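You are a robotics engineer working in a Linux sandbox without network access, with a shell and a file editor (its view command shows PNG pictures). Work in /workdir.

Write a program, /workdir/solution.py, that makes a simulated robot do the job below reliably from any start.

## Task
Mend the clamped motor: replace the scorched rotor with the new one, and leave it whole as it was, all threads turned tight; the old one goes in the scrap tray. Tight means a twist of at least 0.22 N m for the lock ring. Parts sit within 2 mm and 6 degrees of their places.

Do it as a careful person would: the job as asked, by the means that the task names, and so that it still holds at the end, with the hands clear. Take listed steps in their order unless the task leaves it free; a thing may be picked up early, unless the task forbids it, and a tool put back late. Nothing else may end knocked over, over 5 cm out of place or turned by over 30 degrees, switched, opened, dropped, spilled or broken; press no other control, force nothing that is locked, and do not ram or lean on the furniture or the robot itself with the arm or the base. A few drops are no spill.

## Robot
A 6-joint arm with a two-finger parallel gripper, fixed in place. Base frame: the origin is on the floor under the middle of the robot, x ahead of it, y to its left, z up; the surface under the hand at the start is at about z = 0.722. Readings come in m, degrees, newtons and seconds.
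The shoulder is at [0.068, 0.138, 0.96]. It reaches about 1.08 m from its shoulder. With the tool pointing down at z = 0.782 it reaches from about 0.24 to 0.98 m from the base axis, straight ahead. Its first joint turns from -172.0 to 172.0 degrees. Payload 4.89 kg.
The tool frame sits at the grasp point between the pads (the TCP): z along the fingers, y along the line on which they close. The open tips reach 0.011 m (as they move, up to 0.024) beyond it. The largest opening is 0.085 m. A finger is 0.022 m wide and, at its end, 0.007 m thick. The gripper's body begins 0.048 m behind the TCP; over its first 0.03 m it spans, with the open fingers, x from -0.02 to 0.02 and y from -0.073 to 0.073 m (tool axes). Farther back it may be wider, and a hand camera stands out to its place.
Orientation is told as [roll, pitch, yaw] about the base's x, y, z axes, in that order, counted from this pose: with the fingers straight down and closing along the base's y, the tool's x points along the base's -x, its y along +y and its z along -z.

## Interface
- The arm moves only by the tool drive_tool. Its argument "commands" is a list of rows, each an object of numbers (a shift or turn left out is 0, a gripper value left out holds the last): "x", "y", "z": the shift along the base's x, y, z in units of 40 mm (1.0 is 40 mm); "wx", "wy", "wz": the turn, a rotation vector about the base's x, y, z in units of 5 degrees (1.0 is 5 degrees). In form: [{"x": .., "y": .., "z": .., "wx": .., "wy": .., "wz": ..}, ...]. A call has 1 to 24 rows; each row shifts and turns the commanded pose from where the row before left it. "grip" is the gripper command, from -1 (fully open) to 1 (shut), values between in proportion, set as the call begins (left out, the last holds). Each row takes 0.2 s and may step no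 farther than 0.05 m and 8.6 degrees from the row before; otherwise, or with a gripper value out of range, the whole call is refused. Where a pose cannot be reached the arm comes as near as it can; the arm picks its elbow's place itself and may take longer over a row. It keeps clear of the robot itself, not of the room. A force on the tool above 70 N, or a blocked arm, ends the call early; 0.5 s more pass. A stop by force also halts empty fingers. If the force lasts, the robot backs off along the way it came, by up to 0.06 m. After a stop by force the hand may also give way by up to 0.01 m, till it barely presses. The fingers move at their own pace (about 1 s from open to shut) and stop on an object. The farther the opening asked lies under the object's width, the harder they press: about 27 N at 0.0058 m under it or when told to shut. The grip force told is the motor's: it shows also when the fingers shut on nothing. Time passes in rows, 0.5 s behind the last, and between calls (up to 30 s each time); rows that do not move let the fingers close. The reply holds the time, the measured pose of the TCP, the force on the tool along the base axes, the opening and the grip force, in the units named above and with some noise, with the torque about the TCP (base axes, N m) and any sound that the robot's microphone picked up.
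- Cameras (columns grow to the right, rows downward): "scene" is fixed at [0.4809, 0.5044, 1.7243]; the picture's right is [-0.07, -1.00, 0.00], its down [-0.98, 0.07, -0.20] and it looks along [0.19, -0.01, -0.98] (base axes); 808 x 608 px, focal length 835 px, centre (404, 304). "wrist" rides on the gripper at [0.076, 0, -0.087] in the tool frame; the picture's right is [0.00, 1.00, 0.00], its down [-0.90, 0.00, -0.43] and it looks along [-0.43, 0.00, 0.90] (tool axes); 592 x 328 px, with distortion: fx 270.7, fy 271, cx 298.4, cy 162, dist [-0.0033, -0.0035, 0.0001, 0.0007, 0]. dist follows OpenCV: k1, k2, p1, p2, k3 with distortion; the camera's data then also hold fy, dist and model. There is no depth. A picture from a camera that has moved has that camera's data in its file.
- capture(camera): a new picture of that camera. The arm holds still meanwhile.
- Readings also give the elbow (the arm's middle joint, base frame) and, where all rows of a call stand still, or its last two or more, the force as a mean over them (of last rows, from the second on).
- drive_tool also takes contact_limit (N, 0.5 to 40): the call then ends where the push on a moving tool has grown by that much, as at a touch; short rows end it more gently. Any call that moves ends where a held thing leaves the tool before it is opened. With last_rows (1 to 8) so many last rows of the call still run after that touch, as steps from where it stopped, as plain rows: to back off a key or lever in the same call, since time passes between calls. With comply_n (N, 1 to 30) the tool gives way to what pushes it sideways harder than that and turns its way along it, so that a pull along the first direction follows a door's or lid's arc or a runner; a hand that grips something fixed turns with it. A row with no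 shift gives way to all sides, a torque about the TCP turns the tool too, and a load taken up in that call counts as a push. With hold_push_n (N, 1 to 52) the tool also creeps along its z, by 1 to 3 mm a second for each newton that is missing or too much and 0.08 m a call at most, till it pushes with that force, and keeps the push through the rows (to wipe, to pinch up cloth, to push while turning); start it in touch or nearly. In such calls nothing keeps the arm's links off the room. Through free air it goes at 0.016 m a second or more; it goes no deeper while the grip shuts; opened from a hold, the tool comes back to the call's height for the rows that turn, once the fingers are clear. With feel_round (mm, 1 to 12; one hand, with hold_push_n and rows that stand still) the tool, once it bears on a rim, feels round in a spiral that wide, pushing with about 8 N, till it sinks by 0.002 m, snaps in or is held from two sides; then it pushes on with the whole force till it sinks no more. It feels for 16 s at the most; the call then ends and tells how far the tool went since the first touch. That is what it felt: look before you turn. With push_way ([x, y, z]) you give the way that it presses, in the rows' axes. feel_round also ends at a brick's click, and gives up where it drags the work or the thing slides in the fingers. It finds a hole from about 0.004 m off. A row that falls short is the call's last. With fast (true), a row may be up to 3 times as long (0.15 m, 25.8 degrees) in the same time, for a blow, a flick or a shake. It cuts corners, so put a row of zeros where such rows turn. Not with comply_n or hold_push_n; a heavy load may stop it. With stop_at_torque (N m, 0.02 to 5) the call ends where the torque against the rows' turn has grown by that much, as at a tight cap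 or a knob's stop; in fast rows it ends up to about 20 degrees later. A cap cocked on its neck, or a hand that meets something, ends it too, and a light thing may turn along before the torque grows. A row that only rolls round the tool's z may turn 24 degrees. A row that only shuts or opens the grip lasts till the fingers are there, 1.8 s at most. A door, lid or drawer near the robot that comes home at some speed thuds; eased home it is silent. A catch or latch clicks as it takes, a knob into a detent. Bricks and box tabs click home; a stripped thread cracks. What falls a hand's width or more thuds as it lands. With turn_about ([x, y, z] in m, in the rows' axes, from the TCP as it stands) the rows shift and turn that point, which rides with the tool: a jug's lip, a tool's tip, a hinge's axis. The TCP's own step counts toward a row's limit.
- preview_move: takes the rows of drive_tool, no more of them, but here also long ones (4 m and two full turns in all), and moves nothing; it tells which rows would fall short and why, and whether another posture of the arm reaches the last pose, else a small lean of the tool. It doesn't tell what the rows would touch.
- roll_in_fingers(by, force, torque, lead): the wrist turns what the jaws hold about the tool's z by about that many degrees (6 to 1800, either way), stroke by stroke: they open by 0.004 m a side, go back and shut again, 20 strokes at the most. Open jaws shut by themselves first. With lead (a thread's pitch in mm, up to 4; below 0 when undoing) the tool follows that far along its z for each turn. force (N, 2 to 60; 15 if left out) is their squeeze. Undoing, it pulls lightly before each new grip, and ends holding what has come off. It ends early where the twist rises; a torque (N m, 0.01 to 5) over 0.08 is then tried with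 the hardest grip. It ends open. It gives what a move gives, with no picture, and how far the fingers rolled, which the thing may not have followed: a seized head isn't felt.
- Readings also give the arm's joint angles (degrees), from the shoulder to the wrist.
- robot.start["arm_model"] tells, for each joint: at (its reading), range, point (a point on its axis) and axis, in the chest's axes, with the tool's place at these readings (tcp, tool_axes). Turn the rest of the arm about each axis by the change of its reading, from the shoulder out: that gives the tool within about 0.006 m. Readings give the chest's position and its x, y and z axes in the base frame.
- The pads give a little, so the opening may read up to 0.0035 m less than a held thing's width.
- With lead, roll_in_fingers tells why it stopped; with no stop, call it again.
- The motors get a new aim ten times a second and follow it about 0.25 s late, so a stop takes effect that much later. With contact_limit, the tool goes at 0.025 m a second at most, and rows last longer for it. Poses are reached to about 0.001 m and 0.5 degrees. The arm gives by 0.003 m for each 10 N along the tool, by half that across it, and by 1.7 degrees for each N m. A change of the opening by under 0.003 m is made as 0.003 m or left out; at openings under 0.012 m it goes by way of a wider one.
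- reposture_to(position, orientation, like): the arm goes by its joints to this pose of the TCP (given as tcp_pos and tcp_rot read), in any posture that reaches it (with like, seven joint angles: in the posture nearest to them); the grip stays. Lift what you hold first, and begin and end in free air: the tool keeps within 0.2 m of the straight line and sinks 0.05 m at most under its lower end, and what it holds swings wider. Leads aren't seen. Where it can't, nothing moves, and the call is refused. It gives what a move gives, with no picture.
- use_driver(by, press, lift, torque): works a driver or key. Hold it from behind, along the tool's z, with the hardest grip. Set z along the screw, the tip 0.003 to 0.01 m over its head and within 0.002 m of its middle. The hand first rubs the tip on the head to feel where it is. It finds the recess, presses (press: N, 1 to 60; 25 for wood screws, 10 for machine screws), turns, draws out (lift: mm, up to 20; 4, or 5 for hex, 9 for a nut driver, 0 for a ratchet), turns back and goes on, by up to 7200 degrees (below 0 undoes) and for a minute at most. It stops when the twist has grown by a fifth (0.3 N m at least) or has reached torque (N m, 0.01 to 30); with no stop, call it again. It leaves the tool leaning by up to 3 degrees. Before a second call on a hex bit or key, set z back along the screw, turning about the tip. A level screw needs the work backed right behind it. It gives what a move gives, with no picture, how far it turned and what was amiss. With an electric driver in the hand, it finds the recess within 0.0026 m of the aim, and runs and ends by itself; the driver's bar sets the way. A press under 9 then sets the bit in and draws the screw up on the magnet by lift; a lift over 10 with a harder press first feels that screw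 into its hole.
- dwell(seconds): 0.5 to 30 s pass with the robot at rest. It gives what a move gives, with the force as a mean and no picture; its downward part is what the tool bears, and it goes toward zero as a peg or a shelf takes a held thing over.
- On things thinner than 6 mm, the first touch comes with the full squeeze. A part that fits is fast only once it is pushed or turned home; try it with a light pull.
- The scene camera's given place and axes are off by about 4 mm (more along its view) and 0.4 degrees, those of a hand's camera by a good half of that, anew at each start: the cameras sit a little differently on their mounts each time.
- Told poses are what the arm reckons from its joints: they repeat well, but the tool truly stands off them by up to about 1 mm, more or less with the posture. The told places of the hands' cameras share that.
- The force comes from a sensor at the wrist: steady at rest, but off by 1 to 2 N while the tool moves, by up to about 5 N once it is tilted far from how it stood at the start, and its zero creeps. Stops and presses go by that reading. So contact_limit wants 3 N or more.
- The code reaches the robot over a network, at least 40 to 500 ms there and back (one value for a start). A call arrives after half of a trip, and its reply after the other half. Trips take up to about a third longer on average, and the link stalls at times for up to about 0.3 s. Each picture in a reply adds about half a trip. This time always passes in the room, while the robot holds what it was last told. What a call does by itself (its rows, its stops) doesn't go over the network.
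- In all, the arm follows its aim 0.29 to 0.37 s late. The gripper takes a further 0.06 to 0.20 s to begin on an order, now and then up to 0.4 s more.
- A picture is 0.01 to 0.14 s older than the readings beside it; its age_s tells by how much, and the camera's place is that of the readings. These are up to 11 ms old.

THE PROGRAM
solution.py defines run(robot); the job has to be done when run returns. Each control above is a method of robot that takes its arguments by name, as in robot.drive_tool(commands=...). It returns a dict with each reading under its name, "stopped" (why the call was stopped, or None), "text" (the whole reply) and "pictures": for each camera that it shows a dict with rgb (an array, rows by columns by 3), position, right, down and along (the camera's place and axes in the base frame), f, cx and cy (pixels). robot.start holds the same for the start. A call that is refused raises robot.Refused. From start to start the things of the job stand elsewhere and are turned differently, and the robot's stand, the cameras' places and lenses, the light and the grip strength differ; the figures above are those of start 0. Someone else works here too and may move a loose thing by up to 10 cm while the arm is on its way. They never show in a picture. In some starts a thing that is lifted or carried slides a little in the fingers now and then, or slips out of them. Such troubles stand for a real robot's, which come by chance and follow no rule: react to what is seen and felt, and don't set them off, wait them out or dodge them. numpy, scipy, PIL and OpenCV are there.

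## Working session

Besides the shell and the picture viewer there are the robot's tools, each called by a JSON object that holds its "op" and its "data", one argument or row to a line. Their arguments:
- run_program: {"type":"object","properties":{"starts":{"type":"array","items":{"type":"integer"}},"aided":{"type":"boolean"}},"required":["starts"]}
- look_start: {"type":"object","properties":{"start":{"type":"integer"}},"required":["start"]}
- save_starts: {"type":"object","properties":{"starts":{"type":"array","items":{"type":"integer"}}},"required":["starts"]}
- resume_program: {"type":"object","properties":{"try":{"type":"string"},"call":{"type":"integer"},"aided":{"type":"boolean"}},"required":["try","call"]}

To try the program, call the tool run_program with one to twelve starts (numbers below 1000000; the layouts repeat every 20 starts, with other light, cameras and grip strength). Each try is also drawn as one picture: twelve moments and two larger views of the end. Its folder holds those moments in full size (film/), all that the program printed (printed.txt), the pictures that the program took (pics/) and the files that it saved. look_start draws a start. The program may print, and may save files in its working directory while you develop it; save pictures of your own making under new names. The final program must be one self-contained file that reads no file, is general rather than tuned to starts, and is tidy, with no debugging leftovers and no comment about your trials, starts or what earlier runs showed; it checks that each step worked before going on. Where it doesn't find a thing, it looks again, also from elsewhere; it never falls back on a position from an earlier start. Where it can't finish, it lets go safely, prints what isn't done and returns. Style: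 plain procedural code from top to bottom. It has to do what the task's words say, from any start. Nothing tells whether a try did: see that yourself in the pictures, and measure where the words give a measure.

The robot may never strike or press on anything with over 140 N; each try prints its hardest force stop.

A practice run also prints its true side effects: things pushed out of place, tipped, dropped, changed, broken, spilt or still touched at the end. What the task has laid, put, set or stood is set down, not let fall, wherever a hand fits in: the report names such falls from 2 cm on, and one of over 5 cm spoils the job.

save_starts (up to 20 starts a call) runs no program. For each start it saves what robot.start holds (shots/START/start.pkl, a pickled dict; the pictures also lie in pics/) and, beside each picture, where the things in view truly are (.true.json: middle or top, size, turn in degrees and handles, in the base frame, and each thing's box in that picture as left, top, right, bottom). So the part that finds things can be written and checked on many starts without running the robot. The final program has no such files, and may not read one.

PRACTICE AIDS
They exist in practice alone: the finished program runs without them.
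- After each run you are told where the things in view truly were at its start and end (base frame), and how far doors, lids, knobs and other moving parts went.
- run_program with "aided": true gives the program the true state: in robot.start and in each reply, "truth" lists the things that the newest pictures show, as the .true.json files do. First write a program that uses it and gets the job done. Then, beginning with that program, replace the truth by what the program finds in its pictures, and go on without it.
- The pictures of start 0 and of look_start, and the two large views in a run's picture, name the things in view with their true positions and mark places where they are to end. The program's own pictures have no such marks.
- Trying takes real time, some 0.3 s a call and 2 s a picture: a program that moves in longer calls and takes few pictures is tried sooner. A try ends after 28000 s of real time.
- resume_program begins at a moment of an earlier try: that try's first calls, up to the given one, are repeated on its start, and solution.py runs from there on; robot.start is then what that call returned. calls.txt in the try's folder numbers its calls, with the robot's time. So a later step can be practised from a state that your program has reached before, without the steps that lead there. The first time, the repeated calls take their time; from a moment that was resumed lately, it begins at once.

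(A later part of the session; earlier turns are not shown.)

View /workdir/runs/015_start13/film.png

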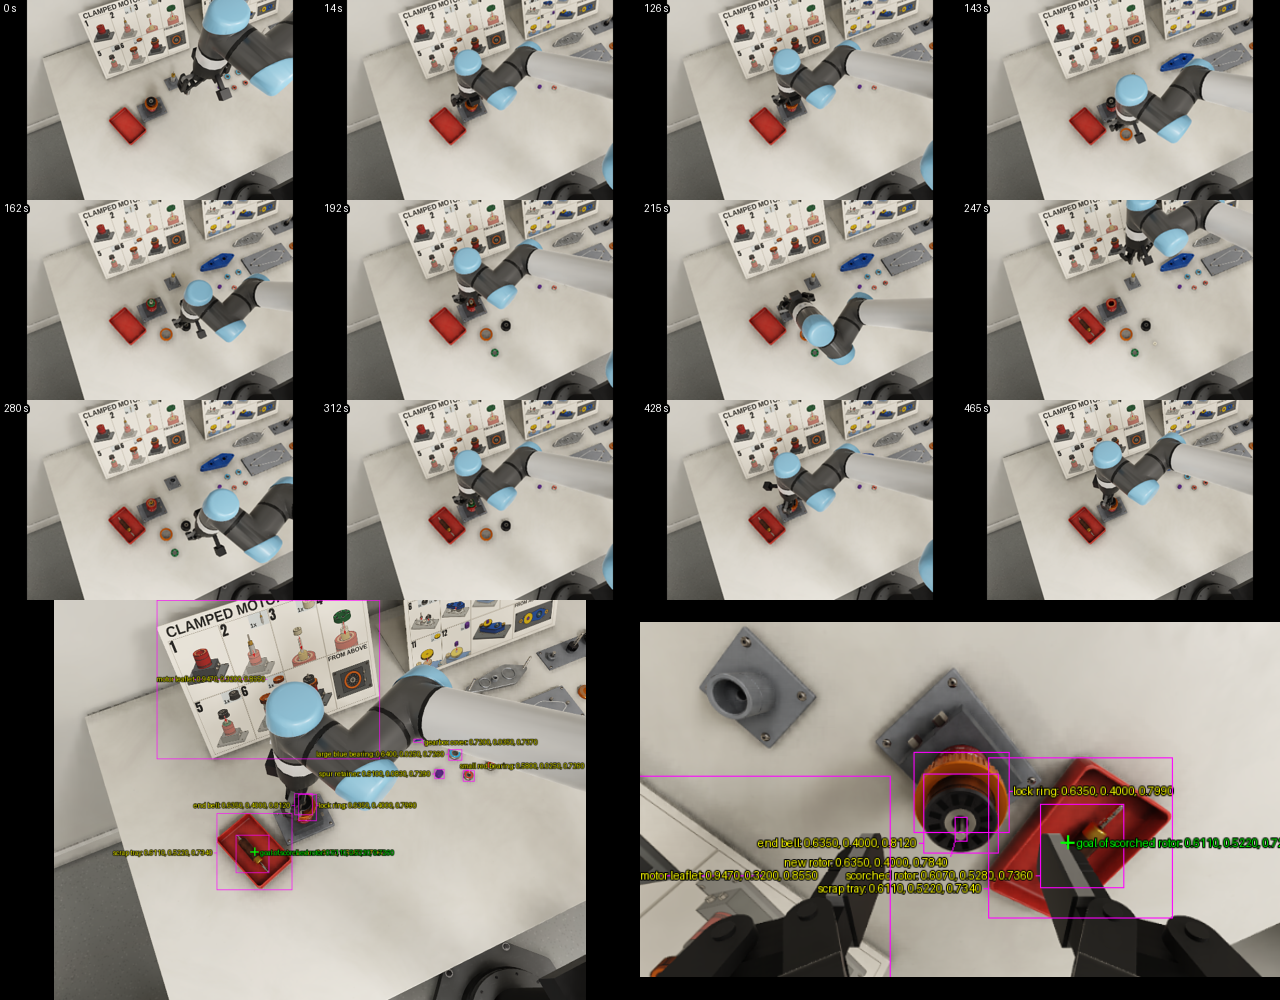

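```bash
cd /workdir; cat > dev/pm.py <<'E'
import sys,glob,pickle,cv2,numpy as np
# pm.py out scale crop tags(comma) dirs...
out,sc,crop,tags=sys.argv[1],float(sys.argv[2]),sys.argv[3],sys.argv[4].split(',')
x0,y0,x1,y1=map(int,crop.split(','))
R=[]
for d in sys.argv[5:]:
    row=[]
    for t in tags:
        f=sorted(glob.glob(f'{d}/*_{t}.pkl'))
        im=pickle.load(open(f[0],'rb'))['pictures']['wrist']['rgb'][y0:y1,x0:x1,::-1] if f else np.zeros((y1-y0,x1-x0,3),np.uint8)
        row.append(cv2.resize(im,None,fx=sc,fy=sc,interpolation=cv2.INTER_CUBIC))
    R.append(np.hstack(row))
cv2.imwrite(out,np.vstack(R))
E
python3 dev/pm.py v.png 1.6 218,100,378,270 s1,s3,pre_sensor,pre_spacer,pre_old,pre_new,near_spacer runs/015_start{9,16,14,7,5,13}
```

```text
(no output)
```

View /workdir/v.png

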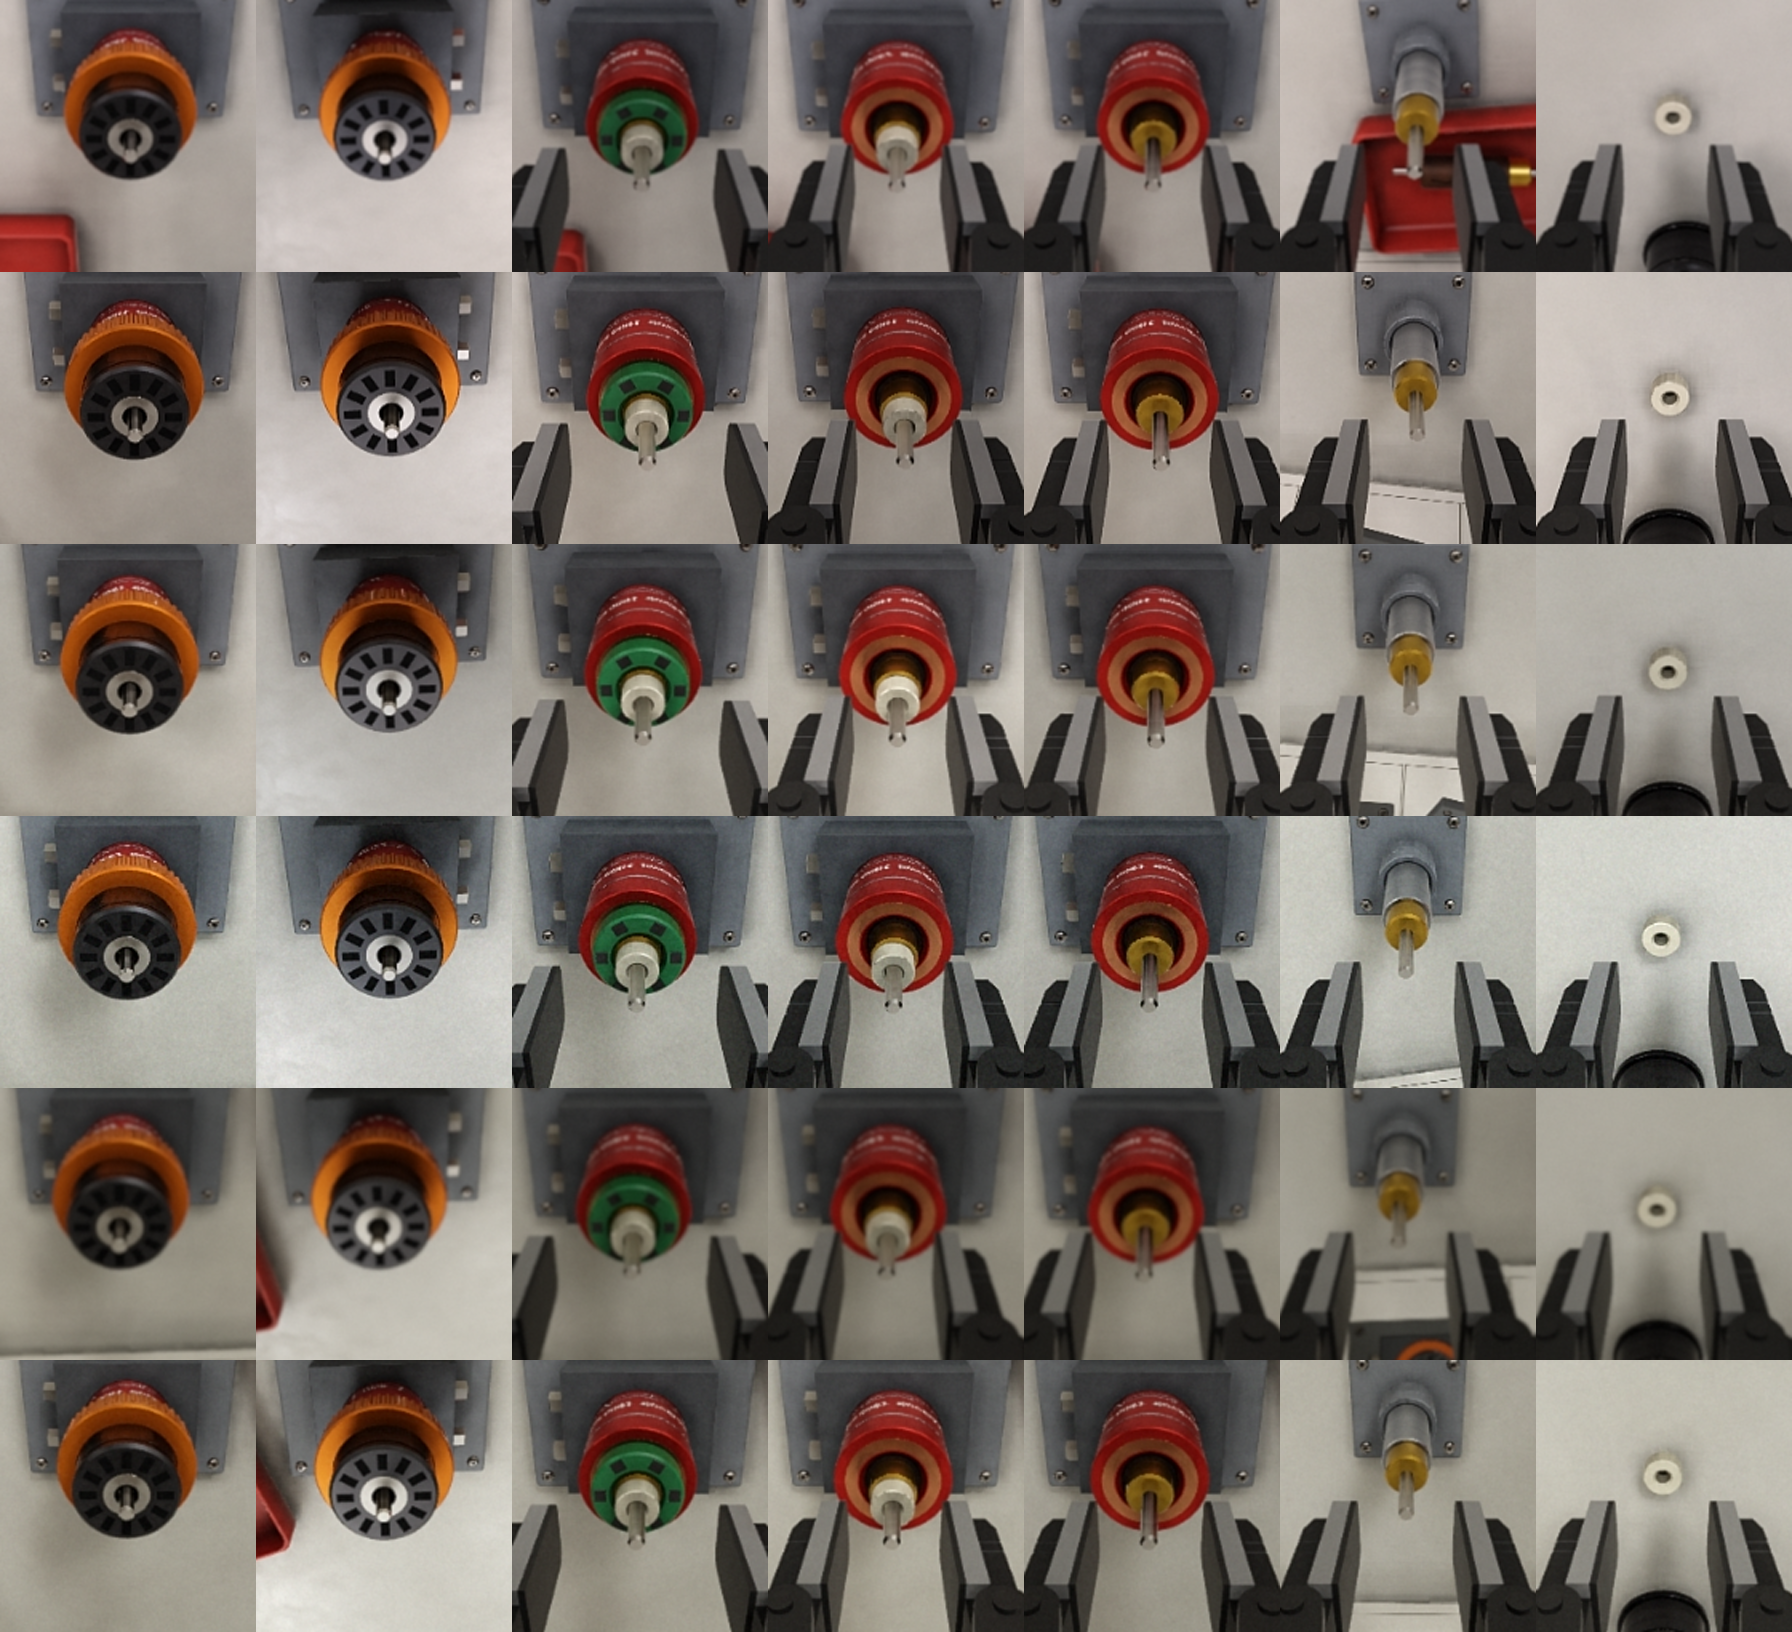

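```bash
cd /workdir && ls && ls dev runs && cat dev/lib2.py && cat dev/e12.py
```

```text
dev
lst.py
m0.png
m12.png
m16.png
m4.png
m8.png
pics
runs
shots
solution.py
start0
v.png
z.py
z1.png
z2.png
z3.png
dev:
anom.py
e1.py
e10.py
e11.py
e12.py
e2.py
e3.py
e4.py
e5.py
e6.py
e7.py
e8.py
e9.py
lib.py
lib2.py
mont.py
pm.py
summ.sh

runs:
002_start0
003_start0
004_start0
005_start0
006_start0
007_start0
008_start0
009_start0
010_start0
011_start0
012_start0
013_start0
014_start1
015_start13
015_start14
015_start16
015_start5
015_start7
015_start9
import numpy as np, cv2, pickle
from scipy.spatial.transform import Rotation as Rot
S={}
def note(r,tag=''):
    S['r']=r
    ex=[l[:60] for l in r['text'].split('\n') if not l.startswith(('time_s','tcp_','wrist_force','ft_torque','finger_','joint','elbow','chest','mean force'))]
    print(tag,'t=%.1f'%r['time_s'],r['tcp_pos'],r['tcp_rot'],'F',r.get('mean force',r['wrist_force']),'T',r['ft_torque'],'gap',r['finger_gap'],r['finger_force'],'j7',r['joint angles'][6],ex or '')
    return r
def pos(): return np.array(S['r']['tcp_pos'])
def rot(): return Rot.from_euler('xyz',S['r']['tcp_rot'],degrees=True)
def orient(yaw,lean): return Rot.from_rotvec([lean[1],-lean[0],0],degrees=True)*Rot.from_euler('z',yaw,degrees=True)
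def sync():
    S['p']=pos(); z=rot().apply([0,0,-1]); h=np.hypot(z[0],z[1])
    S['lean']=z[:2]/max(h,1e-9)*np.degrees(np.arctan2(h,-z[2]))
    y=(orient(0,S['lean']).inv()*rot()).as_rotvec(degrees=True)[2]
    j=S['r']['joint angles']; ref=j[0]-j[6]
    S['yaw']=ref+(y-ref+180)%360-180
def init(robot):
    S['robot']=robot
    note(robot.start if 'tcp_pos' in robot.start else robot.dwell(seconds=.5),'start'); sync()
def go(p,yaw=0,lean=(0,0),step=.04,tag='go',still=0,**kw):
    p=np.array(p,float); lean=np.array(lean,float)
    n=max(1,int(np.ceil(max(np.linalg.norm(p-S['p'])/step,np.hypot(yaw-S['yaw'],np.linalg.norm(lean-S['lean']))/7.5))))
    rs=[]; d=(p-S['p'])/n/.04
    for i in range(n):
        a,b=[orient(S['yaw']+(yaw-S['yaw'])*t,S['lean']+(lean-S['lean'])*t) for t in (i/n,(i+1)/n)]
        w=(b*a.inv()).as_rotvec(degrees=True)/5
        rs.append(dict(x=d[0],y=d[1],z=d[2],wx=w[0],wy=w[1],wz=w[2]))
    rs+=[{}]*still
    p0=S['p']; S.update(p=p,yaw=yaw,lean=lean)
    while rs:
        r=note(S['robot'].drive_tool(commands=rs[:24],**kw),tag); rs=rs[24:]
        if r['stopped']:
            u=(p-p0)/max(1e-9,np.linalg.norm(p-p0)); S['p']=pos(); return r
    if not kw: S['p']=S['p']+.4*(pos()-S['p'])
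    return r
def by(d,step=.04,tag='by',**kw): return go(S['p']+d,S['yaw'],S['lean'],step,tag,**kw)
def down(d,lim=4,step=.004,tag='down',**kw): return by((0,0,-d),max(step,d/23.9),tag,contact_limit=lim,**kw)
def trim(xy,tol=.00025):
    for i in range(6):
        e=np.array(xy)-pos()[:2]
        if np.linalg.norm(e)<tol: break
        by((*(e*.8),0),tag='trim')
def grip(gap,n=1):
    return note(S['robot'].drive_tool(commands=[{}]*n,grip=float(np.clip(1-2*gap/0.085,-1,1))),'grip %.4f'%gap)
def snap(name,cam='wrist'):
    r={**S['r'],**S['robot'].capture(camera=cam)}; S['r']=r
    pickle.dump(r,open(name+'.pkl','wb'))
    cv2.imwrite(name+'.png',r['pictures'][cam]['rgb'][...,::-1])
    return r
def roll(**kw):
    r=note(S['robot'].roll_in_fingers(**kw),'roll %s'%kw); sync(); return r
def dwell(s=0.5): return note(S['robot'].dwell(seconds=s),'dwell')
def pt(*names):
    for t in S['r'].get('truth',[]):
        if any(n in t['name'] for n in names): print('   T',t['name'],t.get('centre'),t.get('yaw'),t.get('tilt'),t.get('foot_top_z'))
def T(name,key='centre'):
    for t in S['r'].get('truth',[]):
        if name in t['name'] and key in t: return t
def tips(g): return np.interp(g,[.014,.02,.032,.042,.052,.06,.07,.085],[.024,.0239,.0232,.022,.0204,.0188,.016,.0106])
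def look(tag,name=None):
    S['n']=S.get('n',0)+1
    r={**S['r'],**S['robot'].capture(camera='wrist')}; S['r']=r
    pickle.dump(r,open('%03d_%s.pkl'%(S['n'],tag),'wb'))
    t=T(name) if name else None
    if t:
        R=rot().as_matrix()@np.diag([-1,1,-1]); o=R.T@(np.array(t['centre'])-pos())
        print('  LOOK',tag,t['centre'],'tilt',t['tilt'],'yaw',t['yaw'],'inhand',np.round(o*1e3,1),'gap',r['finger_gap'])
    elif name: print('  LOOK',tag,'NOT SEEN')
    return t
PARTS={'lock':(.052,.792,.015,.0015),'bell':(.037,.800,.024,.007),'sensor':(.032,.800,.009,.0018),'spacer':(.014,.810,.008,.002)}
def run(robot):
    init(robot)
    M=np.array(T('lock')['centre'][:2]); N=np.array(T('new rotor')['centre'][:2]); tr=T('scrap','top'); print('TRAY',tr)
    go([*S['p'][:2],max(1.0,S['p'][2])]); go([*M,.95]); look('s0','lock')
    go([*M,.865]); look('s1','lock'); go([*M,.865],90); look('s2'); go([*M,.865],178); look('s3'); go([*M,.825],178,step=.01); look('s4');go([*M,.825],0);look('s5')
    tc=np.array(tr['top'][:2]); sy=-1 if tc[1]>M[1] and tc[0]<M[0]+.02 else 0
    spots={'lock':M+[-.125,.04+.05*sy],'bell':M+[-.125,-.05+.05*sy],'sensor':M+[-.205,.04+.05*sy],'spacer':M+[-.205,-.05+.05*sy]}
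    for n,(w,z0,h,up) in PARTS.items():
        z=z0+up+tips(w)
        if n=='lock':
            grip(.065); go([*M,z],step=.01)
            for i in range(4):
                r=roll(by=-1800,force=30,lead=-1.0)
                if r['stopped']: break
        else:
            go([*M,.88]); grip(w+.014); go([*M,.85]); look('pre_'+n,n); go([*M,z],step=.008); grip(0)
        look('grip_'+n,n)
        go([*S['p'][:2],.885],S['yaw'],step=.006); look('up_'+n,n)
        go([*spots[n],.885]); look('carry_'+n,n); go([*spots[n],.722+up+tips(w)+.012]); look('low_'+n,n)
        if S['r']['finger_gap']<w-.005: print('LOST',n); go([*spots[n],.9]); look('lost',n); snap('lost_s','scene'); pt(n); return
        down(.03); grip(w+.014); by((0,0,.035)); look('parked_'+n,n); go([*spots[n],.885])
    go([*M,.885]); grip(.03); go([*M,.85]); look('pre_old','scorch'); go([*M,.88])
    u0=(M-[0,0])/np.linalg.norm(M); off=np.array([-(.024-.011)*.7071,0,(.024+.011)*.7071])
    P=np.array([*M,.8015])+off; L=(45,0)
    go(P+[0,0,.05],0,L); go(P,0,L,step=.008); grip(0); look('grip_old','scorch'); by((0,0,.10),step=.008); look('up_old','scorch')
    snap('tray_s','scene'); tr=T('scrap','top') or tr; print('TRAY',tr)
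    az=(tr['yaw']+90+90)%180-90
    if abs(az)>55: az=-90*np.sign(1) if abs(az)>85 else (az if az<0 else az-180)
    tc=np.array(tr['top'][:2]); u=np.array([np.cos(np.radians(az)),np.sin(np.radians(az))]); Q=tc-u*(.0175+.02475)
    yaw=az+180; j1=np.degrees(np.arctan2(tc[1],tc[0]))-10
    if yaw>j1+165: az=j1-15; yaw=az+180; u=np.array([np.cos(np.radians(az)),np.sin(np.radians(az))]); Q=tc-u*(.0175+.02475)
    go([*Q,.90],yaw,45*u); look('carry_old','scorch'); print('TRAY',T('scrap','top'))
    if S['r']['finger_gap']<.012: print('LOST old'); snap('lost_s','scene'); pt('scorch'); return
    go([*Q,.78],yaw,45*u); look('low_old','scorch'); print('TRAY',T('scrap','top'))
    down(.04); grip(.028); by((0,0,.05),step=.01); look('laid','scorch'); go([*Q,.90],yaw,45*u)
    go([*N,.93]); look('far_new','new'); go([*N,.86]); t=look('pre_new','new'); go([*N,.8195],step=.008); grip(0); look('grip_new','new')
    by((0,0,.04),step=.006); by((0,0,.07),step=.02); look('up_new','new'); go([*M,.93]); go([*M,.90]); look('carry_new','new')
    if S['r']['finger_gap']<.012: print('LOST new'); snap('lost_s','scene'); pt('new'); return
    down(.085); look('in_new','new'); grip(.03); by((0,0,.03)); look('done_new','new')
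    for n in ['spacer','sensor','bell','lock']:
        w,z0,h,up=PARTS[n]
        go([*M,.885]); go([*spots[n],.885]); t=look('far_'+n,n); grip(w+.014)
        p=np.array(t['centre'][:2]) if t else spots[n]
        go([*p,.722+up+tips(w)+.035]); t=look('near_'+n,n)
        if t and np.linalg.norm(np.array(t['centre'][:2])-p)>.002: print('MOVED'); p=np.array(t['centre'][:2]); go([*p,.722+up+tips(w)+.035])
        go([*p,.722+up+tips(w)],step=.008); grip(0); look('regrip_'+n,n)
        go([*p,.885]); look('reup_'+n,n); go([*M,.885]); zz=.842+up+tips(w); go([*M,zz],step=.006); t=look('recarry_'+n,n)
        if S['r']['finger_gap']<w-.005: print('LOST',n); go([*M,.95]); look('lost',n); snap('lost_s','scene'); pt(n); return
        if t and np.linalg.norm(np.array(t['centre'][:2])-M)>.0005: go([*(pos()[:2]+M-t['centre'][:2]),zz])
        down(.05,step=.003); look('in_'+n,n)
        if n!='lock': grip(w+.014); go([*M,.86],step=.01); look('done_'+n,n)
    for i in range(4):
        r=roll(by=1800,force=15,lead=1.0,torque=.35)
        if r['stopped']: break
    go([*M,.865],S['yaw'],step=.01); look('end','lock')
```

```bash
cd /workdir && cat dev/pm.py dev/mont.py dev/anom.py; ls runs/015_start9 | head -100; cat shots/0/pics/000_scene.true.json | head -c 3500
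```

```text
import sys,glob,pickle,cv2,numpy as np
# pm.py out scale crop tags(comma) dirs...
out,sc,crop,tags=sys.argv[1],float(sys.argv[2]),sys.argv[3],sys.argv[4].split(',')
x0,y0,x1,y1=map(int,crop.split(','))
R=[]
for d in sys.argv[5:]:
    row=[]
    for t in tags:
        f=sorted(glob.glob(f'{d}/*_{t}.pkl'))
        im=pickle.load(open(f[0],'rb'))['pictures']['wrist']['rgb'][y0:y1,x0:x1,::-1] if f else np.zeros((y1-y0,x1-x0,3),np.uint8)
        row.append(cv2.resize(im,None,fx=sc,fy=sc,interpolation=cv2.INTER_CUBIC))
    R.append(np.hstack(row))
cv2.imwrite(out,np.vstack(R))
import sys,cv2,numpy as np
out=sys.argv[1]; nc=int(sys.argv[2]); sc=float(sys.argv[3])
ims=[cv2.resize(cv2.imread(f),None,fx=sc,fy=sc,interpolation=cv2.INTER_AREA if sc<1 else cv2.INTER_CUBIC) for f in sys.argv[4:]]
for im,f in zip(ims,sys.argv[4:]): cv2.putText(im,'/'.join(f.split('/')[-2:])[-34:],(4,16),0,.5,(255,0,255),1)
h=max(i.shape[0] for i in ims); w=max(i.shape[1] for i in ims)
ims=[np.pad(i,((0,h-i.shape[0]),(0,w-i.shape[1]),(0,0))) for i in ims]
while len(ims)%nc: ims.append(np.zeros_like(ims[0]))
cv2.imwrite(out,np.vstack([np.hstack(ims[i:i+nc]) for i in range(0,len(ims),nc)]))
import sys,re,numpy as np
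for d in sys.argv[1:]:
    print('==',d); prev=None
    for l in open(d+'/log.txt'):
        m=re.match(r'\s+LOOK (\w+?)_(\w+) (\[.*?\]) tilt (\S+) yaw (\S+) inhand \[(.*?)\] gap (\S+)',l)
        if m:
            k,n=m[1],m[2]; o=np.array(m[6].split(),float)
            if k in('up','carry','low','reup','recarry','in') and prev and (np.abs(o-prev[1]).max()>1.7 or (n!='old' and abs(float(m[4])-prev[2])>1)): print(prev[0][:130]); print(l.rstrip()[:130])
            prev=(l.rstrip(),o,float(m[4]))
        elif re.search('LOST|MOVED|Error|sound|hear|NOT SEEN|left|short',l): print(l.rstrip()[:260])
        elif l.startswith('TRAY'):
            if l!=globals().get('tr'): print(l.rstrip()[:100])
            tr=l
        elif l.startswith('roll'): print('roll',l[l.find('j7'):].rstrip())
001_s0.pkl
002_s1.pkl
003_s2.pkl
004_s3.pkl
005_s4.pkl
006_s5.pkl
007_grip_lock.pkl
008_up_lock.pkl
009_carry_lock.pkl
010_low_lock.pkl
011_parked_lock.pkl
012_pre_bell.pkl
013_grip_bell.pkl
014_up_bell.pkl
015_carry_bell.pkl
016_low_bell.pkl
017_parked_bell.pkl
018_pre_sensor.pkl
019_grip_sensor.pkl
020_up_sensor.pkl
021_carry_sensor.pkl
022_low_sensor.pkl
023_parked_sensor.pkl
024_pre_spacer.pkl
025_grip_spacer.pkl
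026_up_spacer.pkl
027_carry_spacer.pkl
028_low_spacer.pkl
029_parked_spacer.pkl
030_pre_old.pkl
031_grip_old.pkl
032_up_old.pkl
033_carry_old.pkl
034_low_old.pkl
035_laid.pkl
036_far_new.pkl
037_pre_new.pkl
038_grip_new.pkl
039_up_new.pkl
040_carry_new.pkl
041_in_new.pkl
042_done_new.pkl
043_far_spacer.pkl
044_near_spacer.pkl
045_regrip_spacer.pkl
046_reup_spacer.pkl
047_recarry_spacer.pkl
048_in_spacer.pkl
049_done_spacer.pkl
050_far_sensor.pkl
051_near_sensor.pkl
052_regrip_sensor.pkl
053_reup_sensor.pkl
054_recarry_sensor.pkl
055_lost.pkl
calls.txt
film
film.png
log.txt
lost_s.pkl
lost_s.png
pics
printed.txt
solution.py
tray_s.pkl
tray_s.png
{"time_s": 0.0, "things": [{"name": "new rotor", "centre": [0.765, 0.315, 0.778], "size": [0.02, 0.02, 0.104], "yaw": -90.0, "tilt": 0, "foot_top_z": [0.726, 0.83], "box": [538, 199, 561, 229]}, {"name": "end bell", "centre": [0.685, 0.45, 0.812], "size": [0.042, 0.042, 0.024], "yaw": -90.0, "tilt": 0, "foot_top_z": [0.8, 0.824], "box": [426, 262, 460, 298]}, {"name": "lock ring", "centre": [0.685, 0.45, 0.799], "size": [0.052, 0.052, 0.015], "yaw": -90.0, "tilt": 0, "foot_top_z": [0.792, 0.807], "box": [420, 259, 466, 306]}, {"name": "scorched rotor", "centre": [0.685, 0.45, 0.784], "size": [0.02, 0.02, 0.104], "yaw": -90.0, "tilt": 0, "foot_top_z": [0.732, 0.836]}, {"name": "scrap tray", "top": [0.729, 0.626, 0.726], "size": [0.08, 0.13], "yaw": -105.0}, {"name": "small red bearing", "centre": [0.63, 0.075, 0.726], "size": [0.022, 0.022, 0.008], "yaw": -90.0, "tilt": 0, "foot_top_z": [0.722, 0.73], "box": [739, 312, 759, 330]}, {"name": "spur retainer", "centre": [0.66, 0.133, 0.729], "size": [0.017, 0.017, 0.014], "yaw": -90.0, "tilt": 0, "foot_top_z": [0.722, 0.736], "box": [691, 292, 708, 307]}, {"name": "small red bearing",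 "centre": [0.63, 0.017, 0.726], "size": [0.022, 0.022, 0.008], "yaw": -90.0, "tilt": 0, "foot_top_z": [0.722, 0.73], "box": [786, 309, 806, 328]}, {"name": "large blue bearing", "centre": [0.69, 0.075, 0.726], "size": [0.028, 0.028, 0.008], "yaw": -90.0, "tilt": 0, "foot_top_z": [0.722, 0.73], "box": [730, 262, 754, 285]}, {"name": "large blue bearing", "centre": [0.69, 0.017, 0.726], "size": [0.028, 0.028, 0.008], "yaw": -90.0, "tilt": 0, "foot_top_z": [0.722, 0.73], "box": [776, 259, 801, 282]}, {"name": "gearbox cover", "centre": [0.77, 0.085, 0.737], "size": [0.172, 0.059, 0.031], "yaw": -90.0, "tilt": 0, "foot_top_z": [0.722, 0.753], "box": [656, 182, 801, 234]}]}
```

```bash
cd /workdir && python3 dev/pm.py v.png 0.66 0,0,592,328 s0,s1,s4 runs/015_start16 && python3 dev/pm.py v2.png 0.66 0,0,592,328 pre_bell,pre_sensor,pre_spacer runs/015_start16 && python3 dev/pm.py v3.png 0.66 0,0,592,328 pre_old,far_new,pre_new runs/015_start16 && python3 dev/pm.py v4.png 0.66 0,0,592,328 far_spacer,near_spacer,recarry_spacer runs/015_start16 && python3 dev/pm.py v5.png 0.66 0,0,592,328 recarry_sensor,recarry_bell,recarry_lock runs/015_start16 && python3 dev/pm.py v6.png 0.66 0,0,592,328 carry_old,low_old,carry_new runs/015_start16 && python3 -c "
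import cv2,numpy as np
cv2.imwrite('v.png',np.vstack([cv2.imread(f) for f in ['v.png','v2.png','v3.png','v4.png','v5.png','v6.png']]))"
```

```text
(no output)
```

View /workdir/v.png

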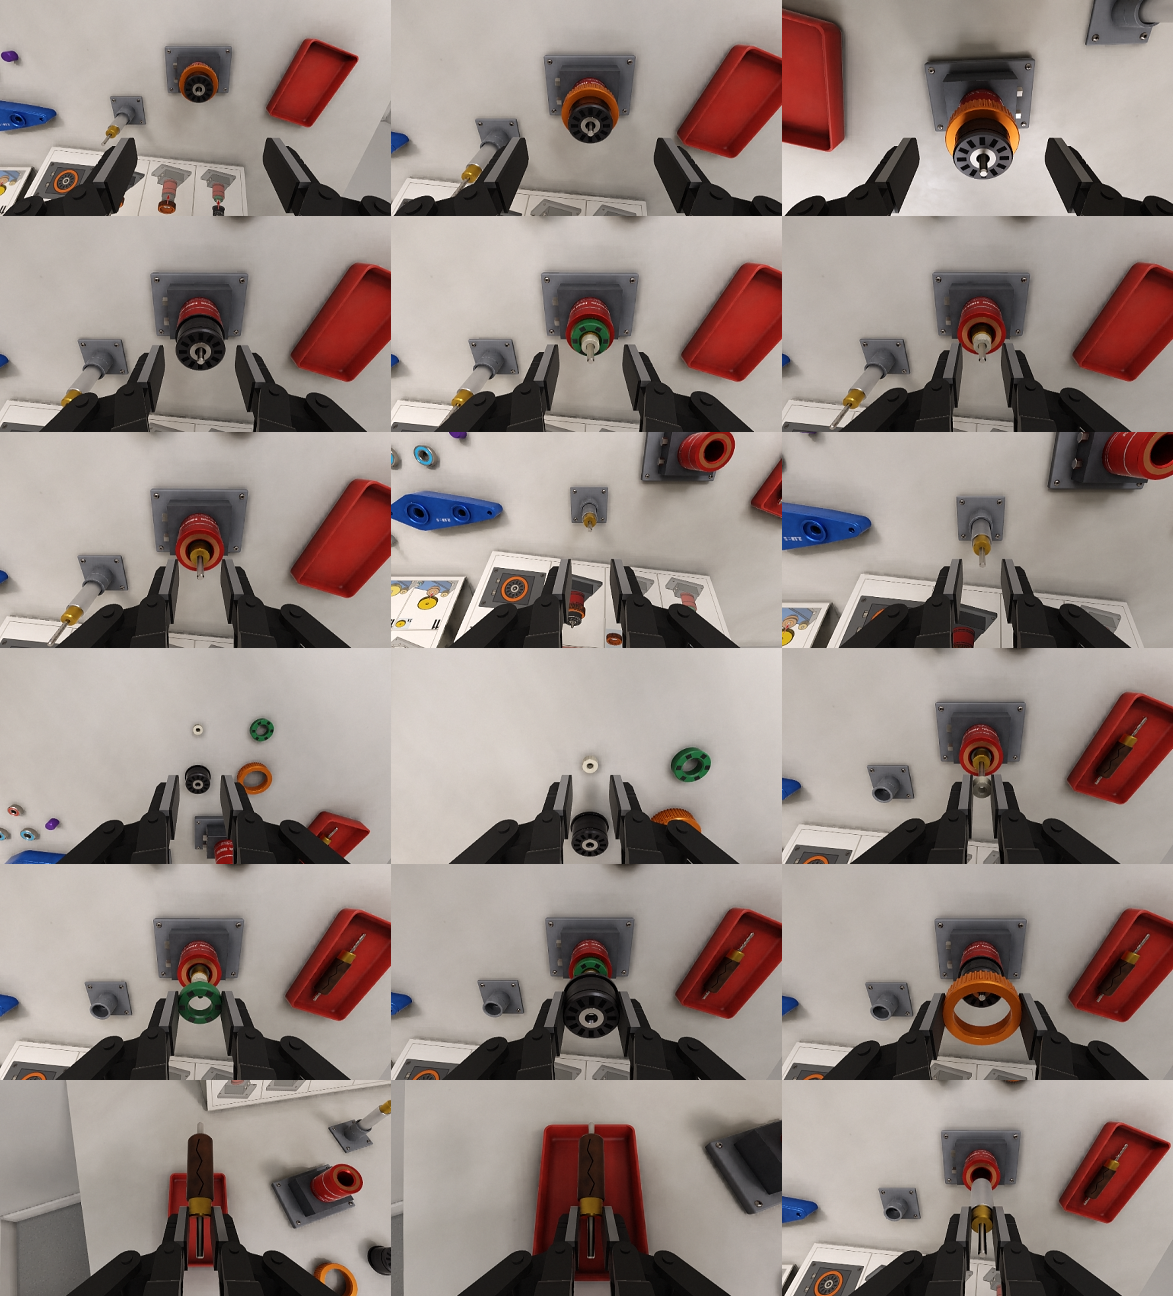

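```bash
cd /workdir && python3 dev/pm.py a.png 3 235,120,365,290 s5,pre_bell,pre_sensor,pre_spacer runs/015_start16 && python3 dev/pm.py b.png 3 235,120,365,290 pre_new,carry_new,near_spacer,recarry_spacer runs/015_start16 && python3 dev/pm.py c.png 3 235,120,365,290 near_sensor,near_bell,near_lock,recarry_lock runs/015_start16 && python3 -c "
import cv2,numpy as np
cv2.imwrite('v.png',np.vstack([cv2.imread(f) for f in ['a.png','b.png','c.png']]))"
```

```text
(no output)
```

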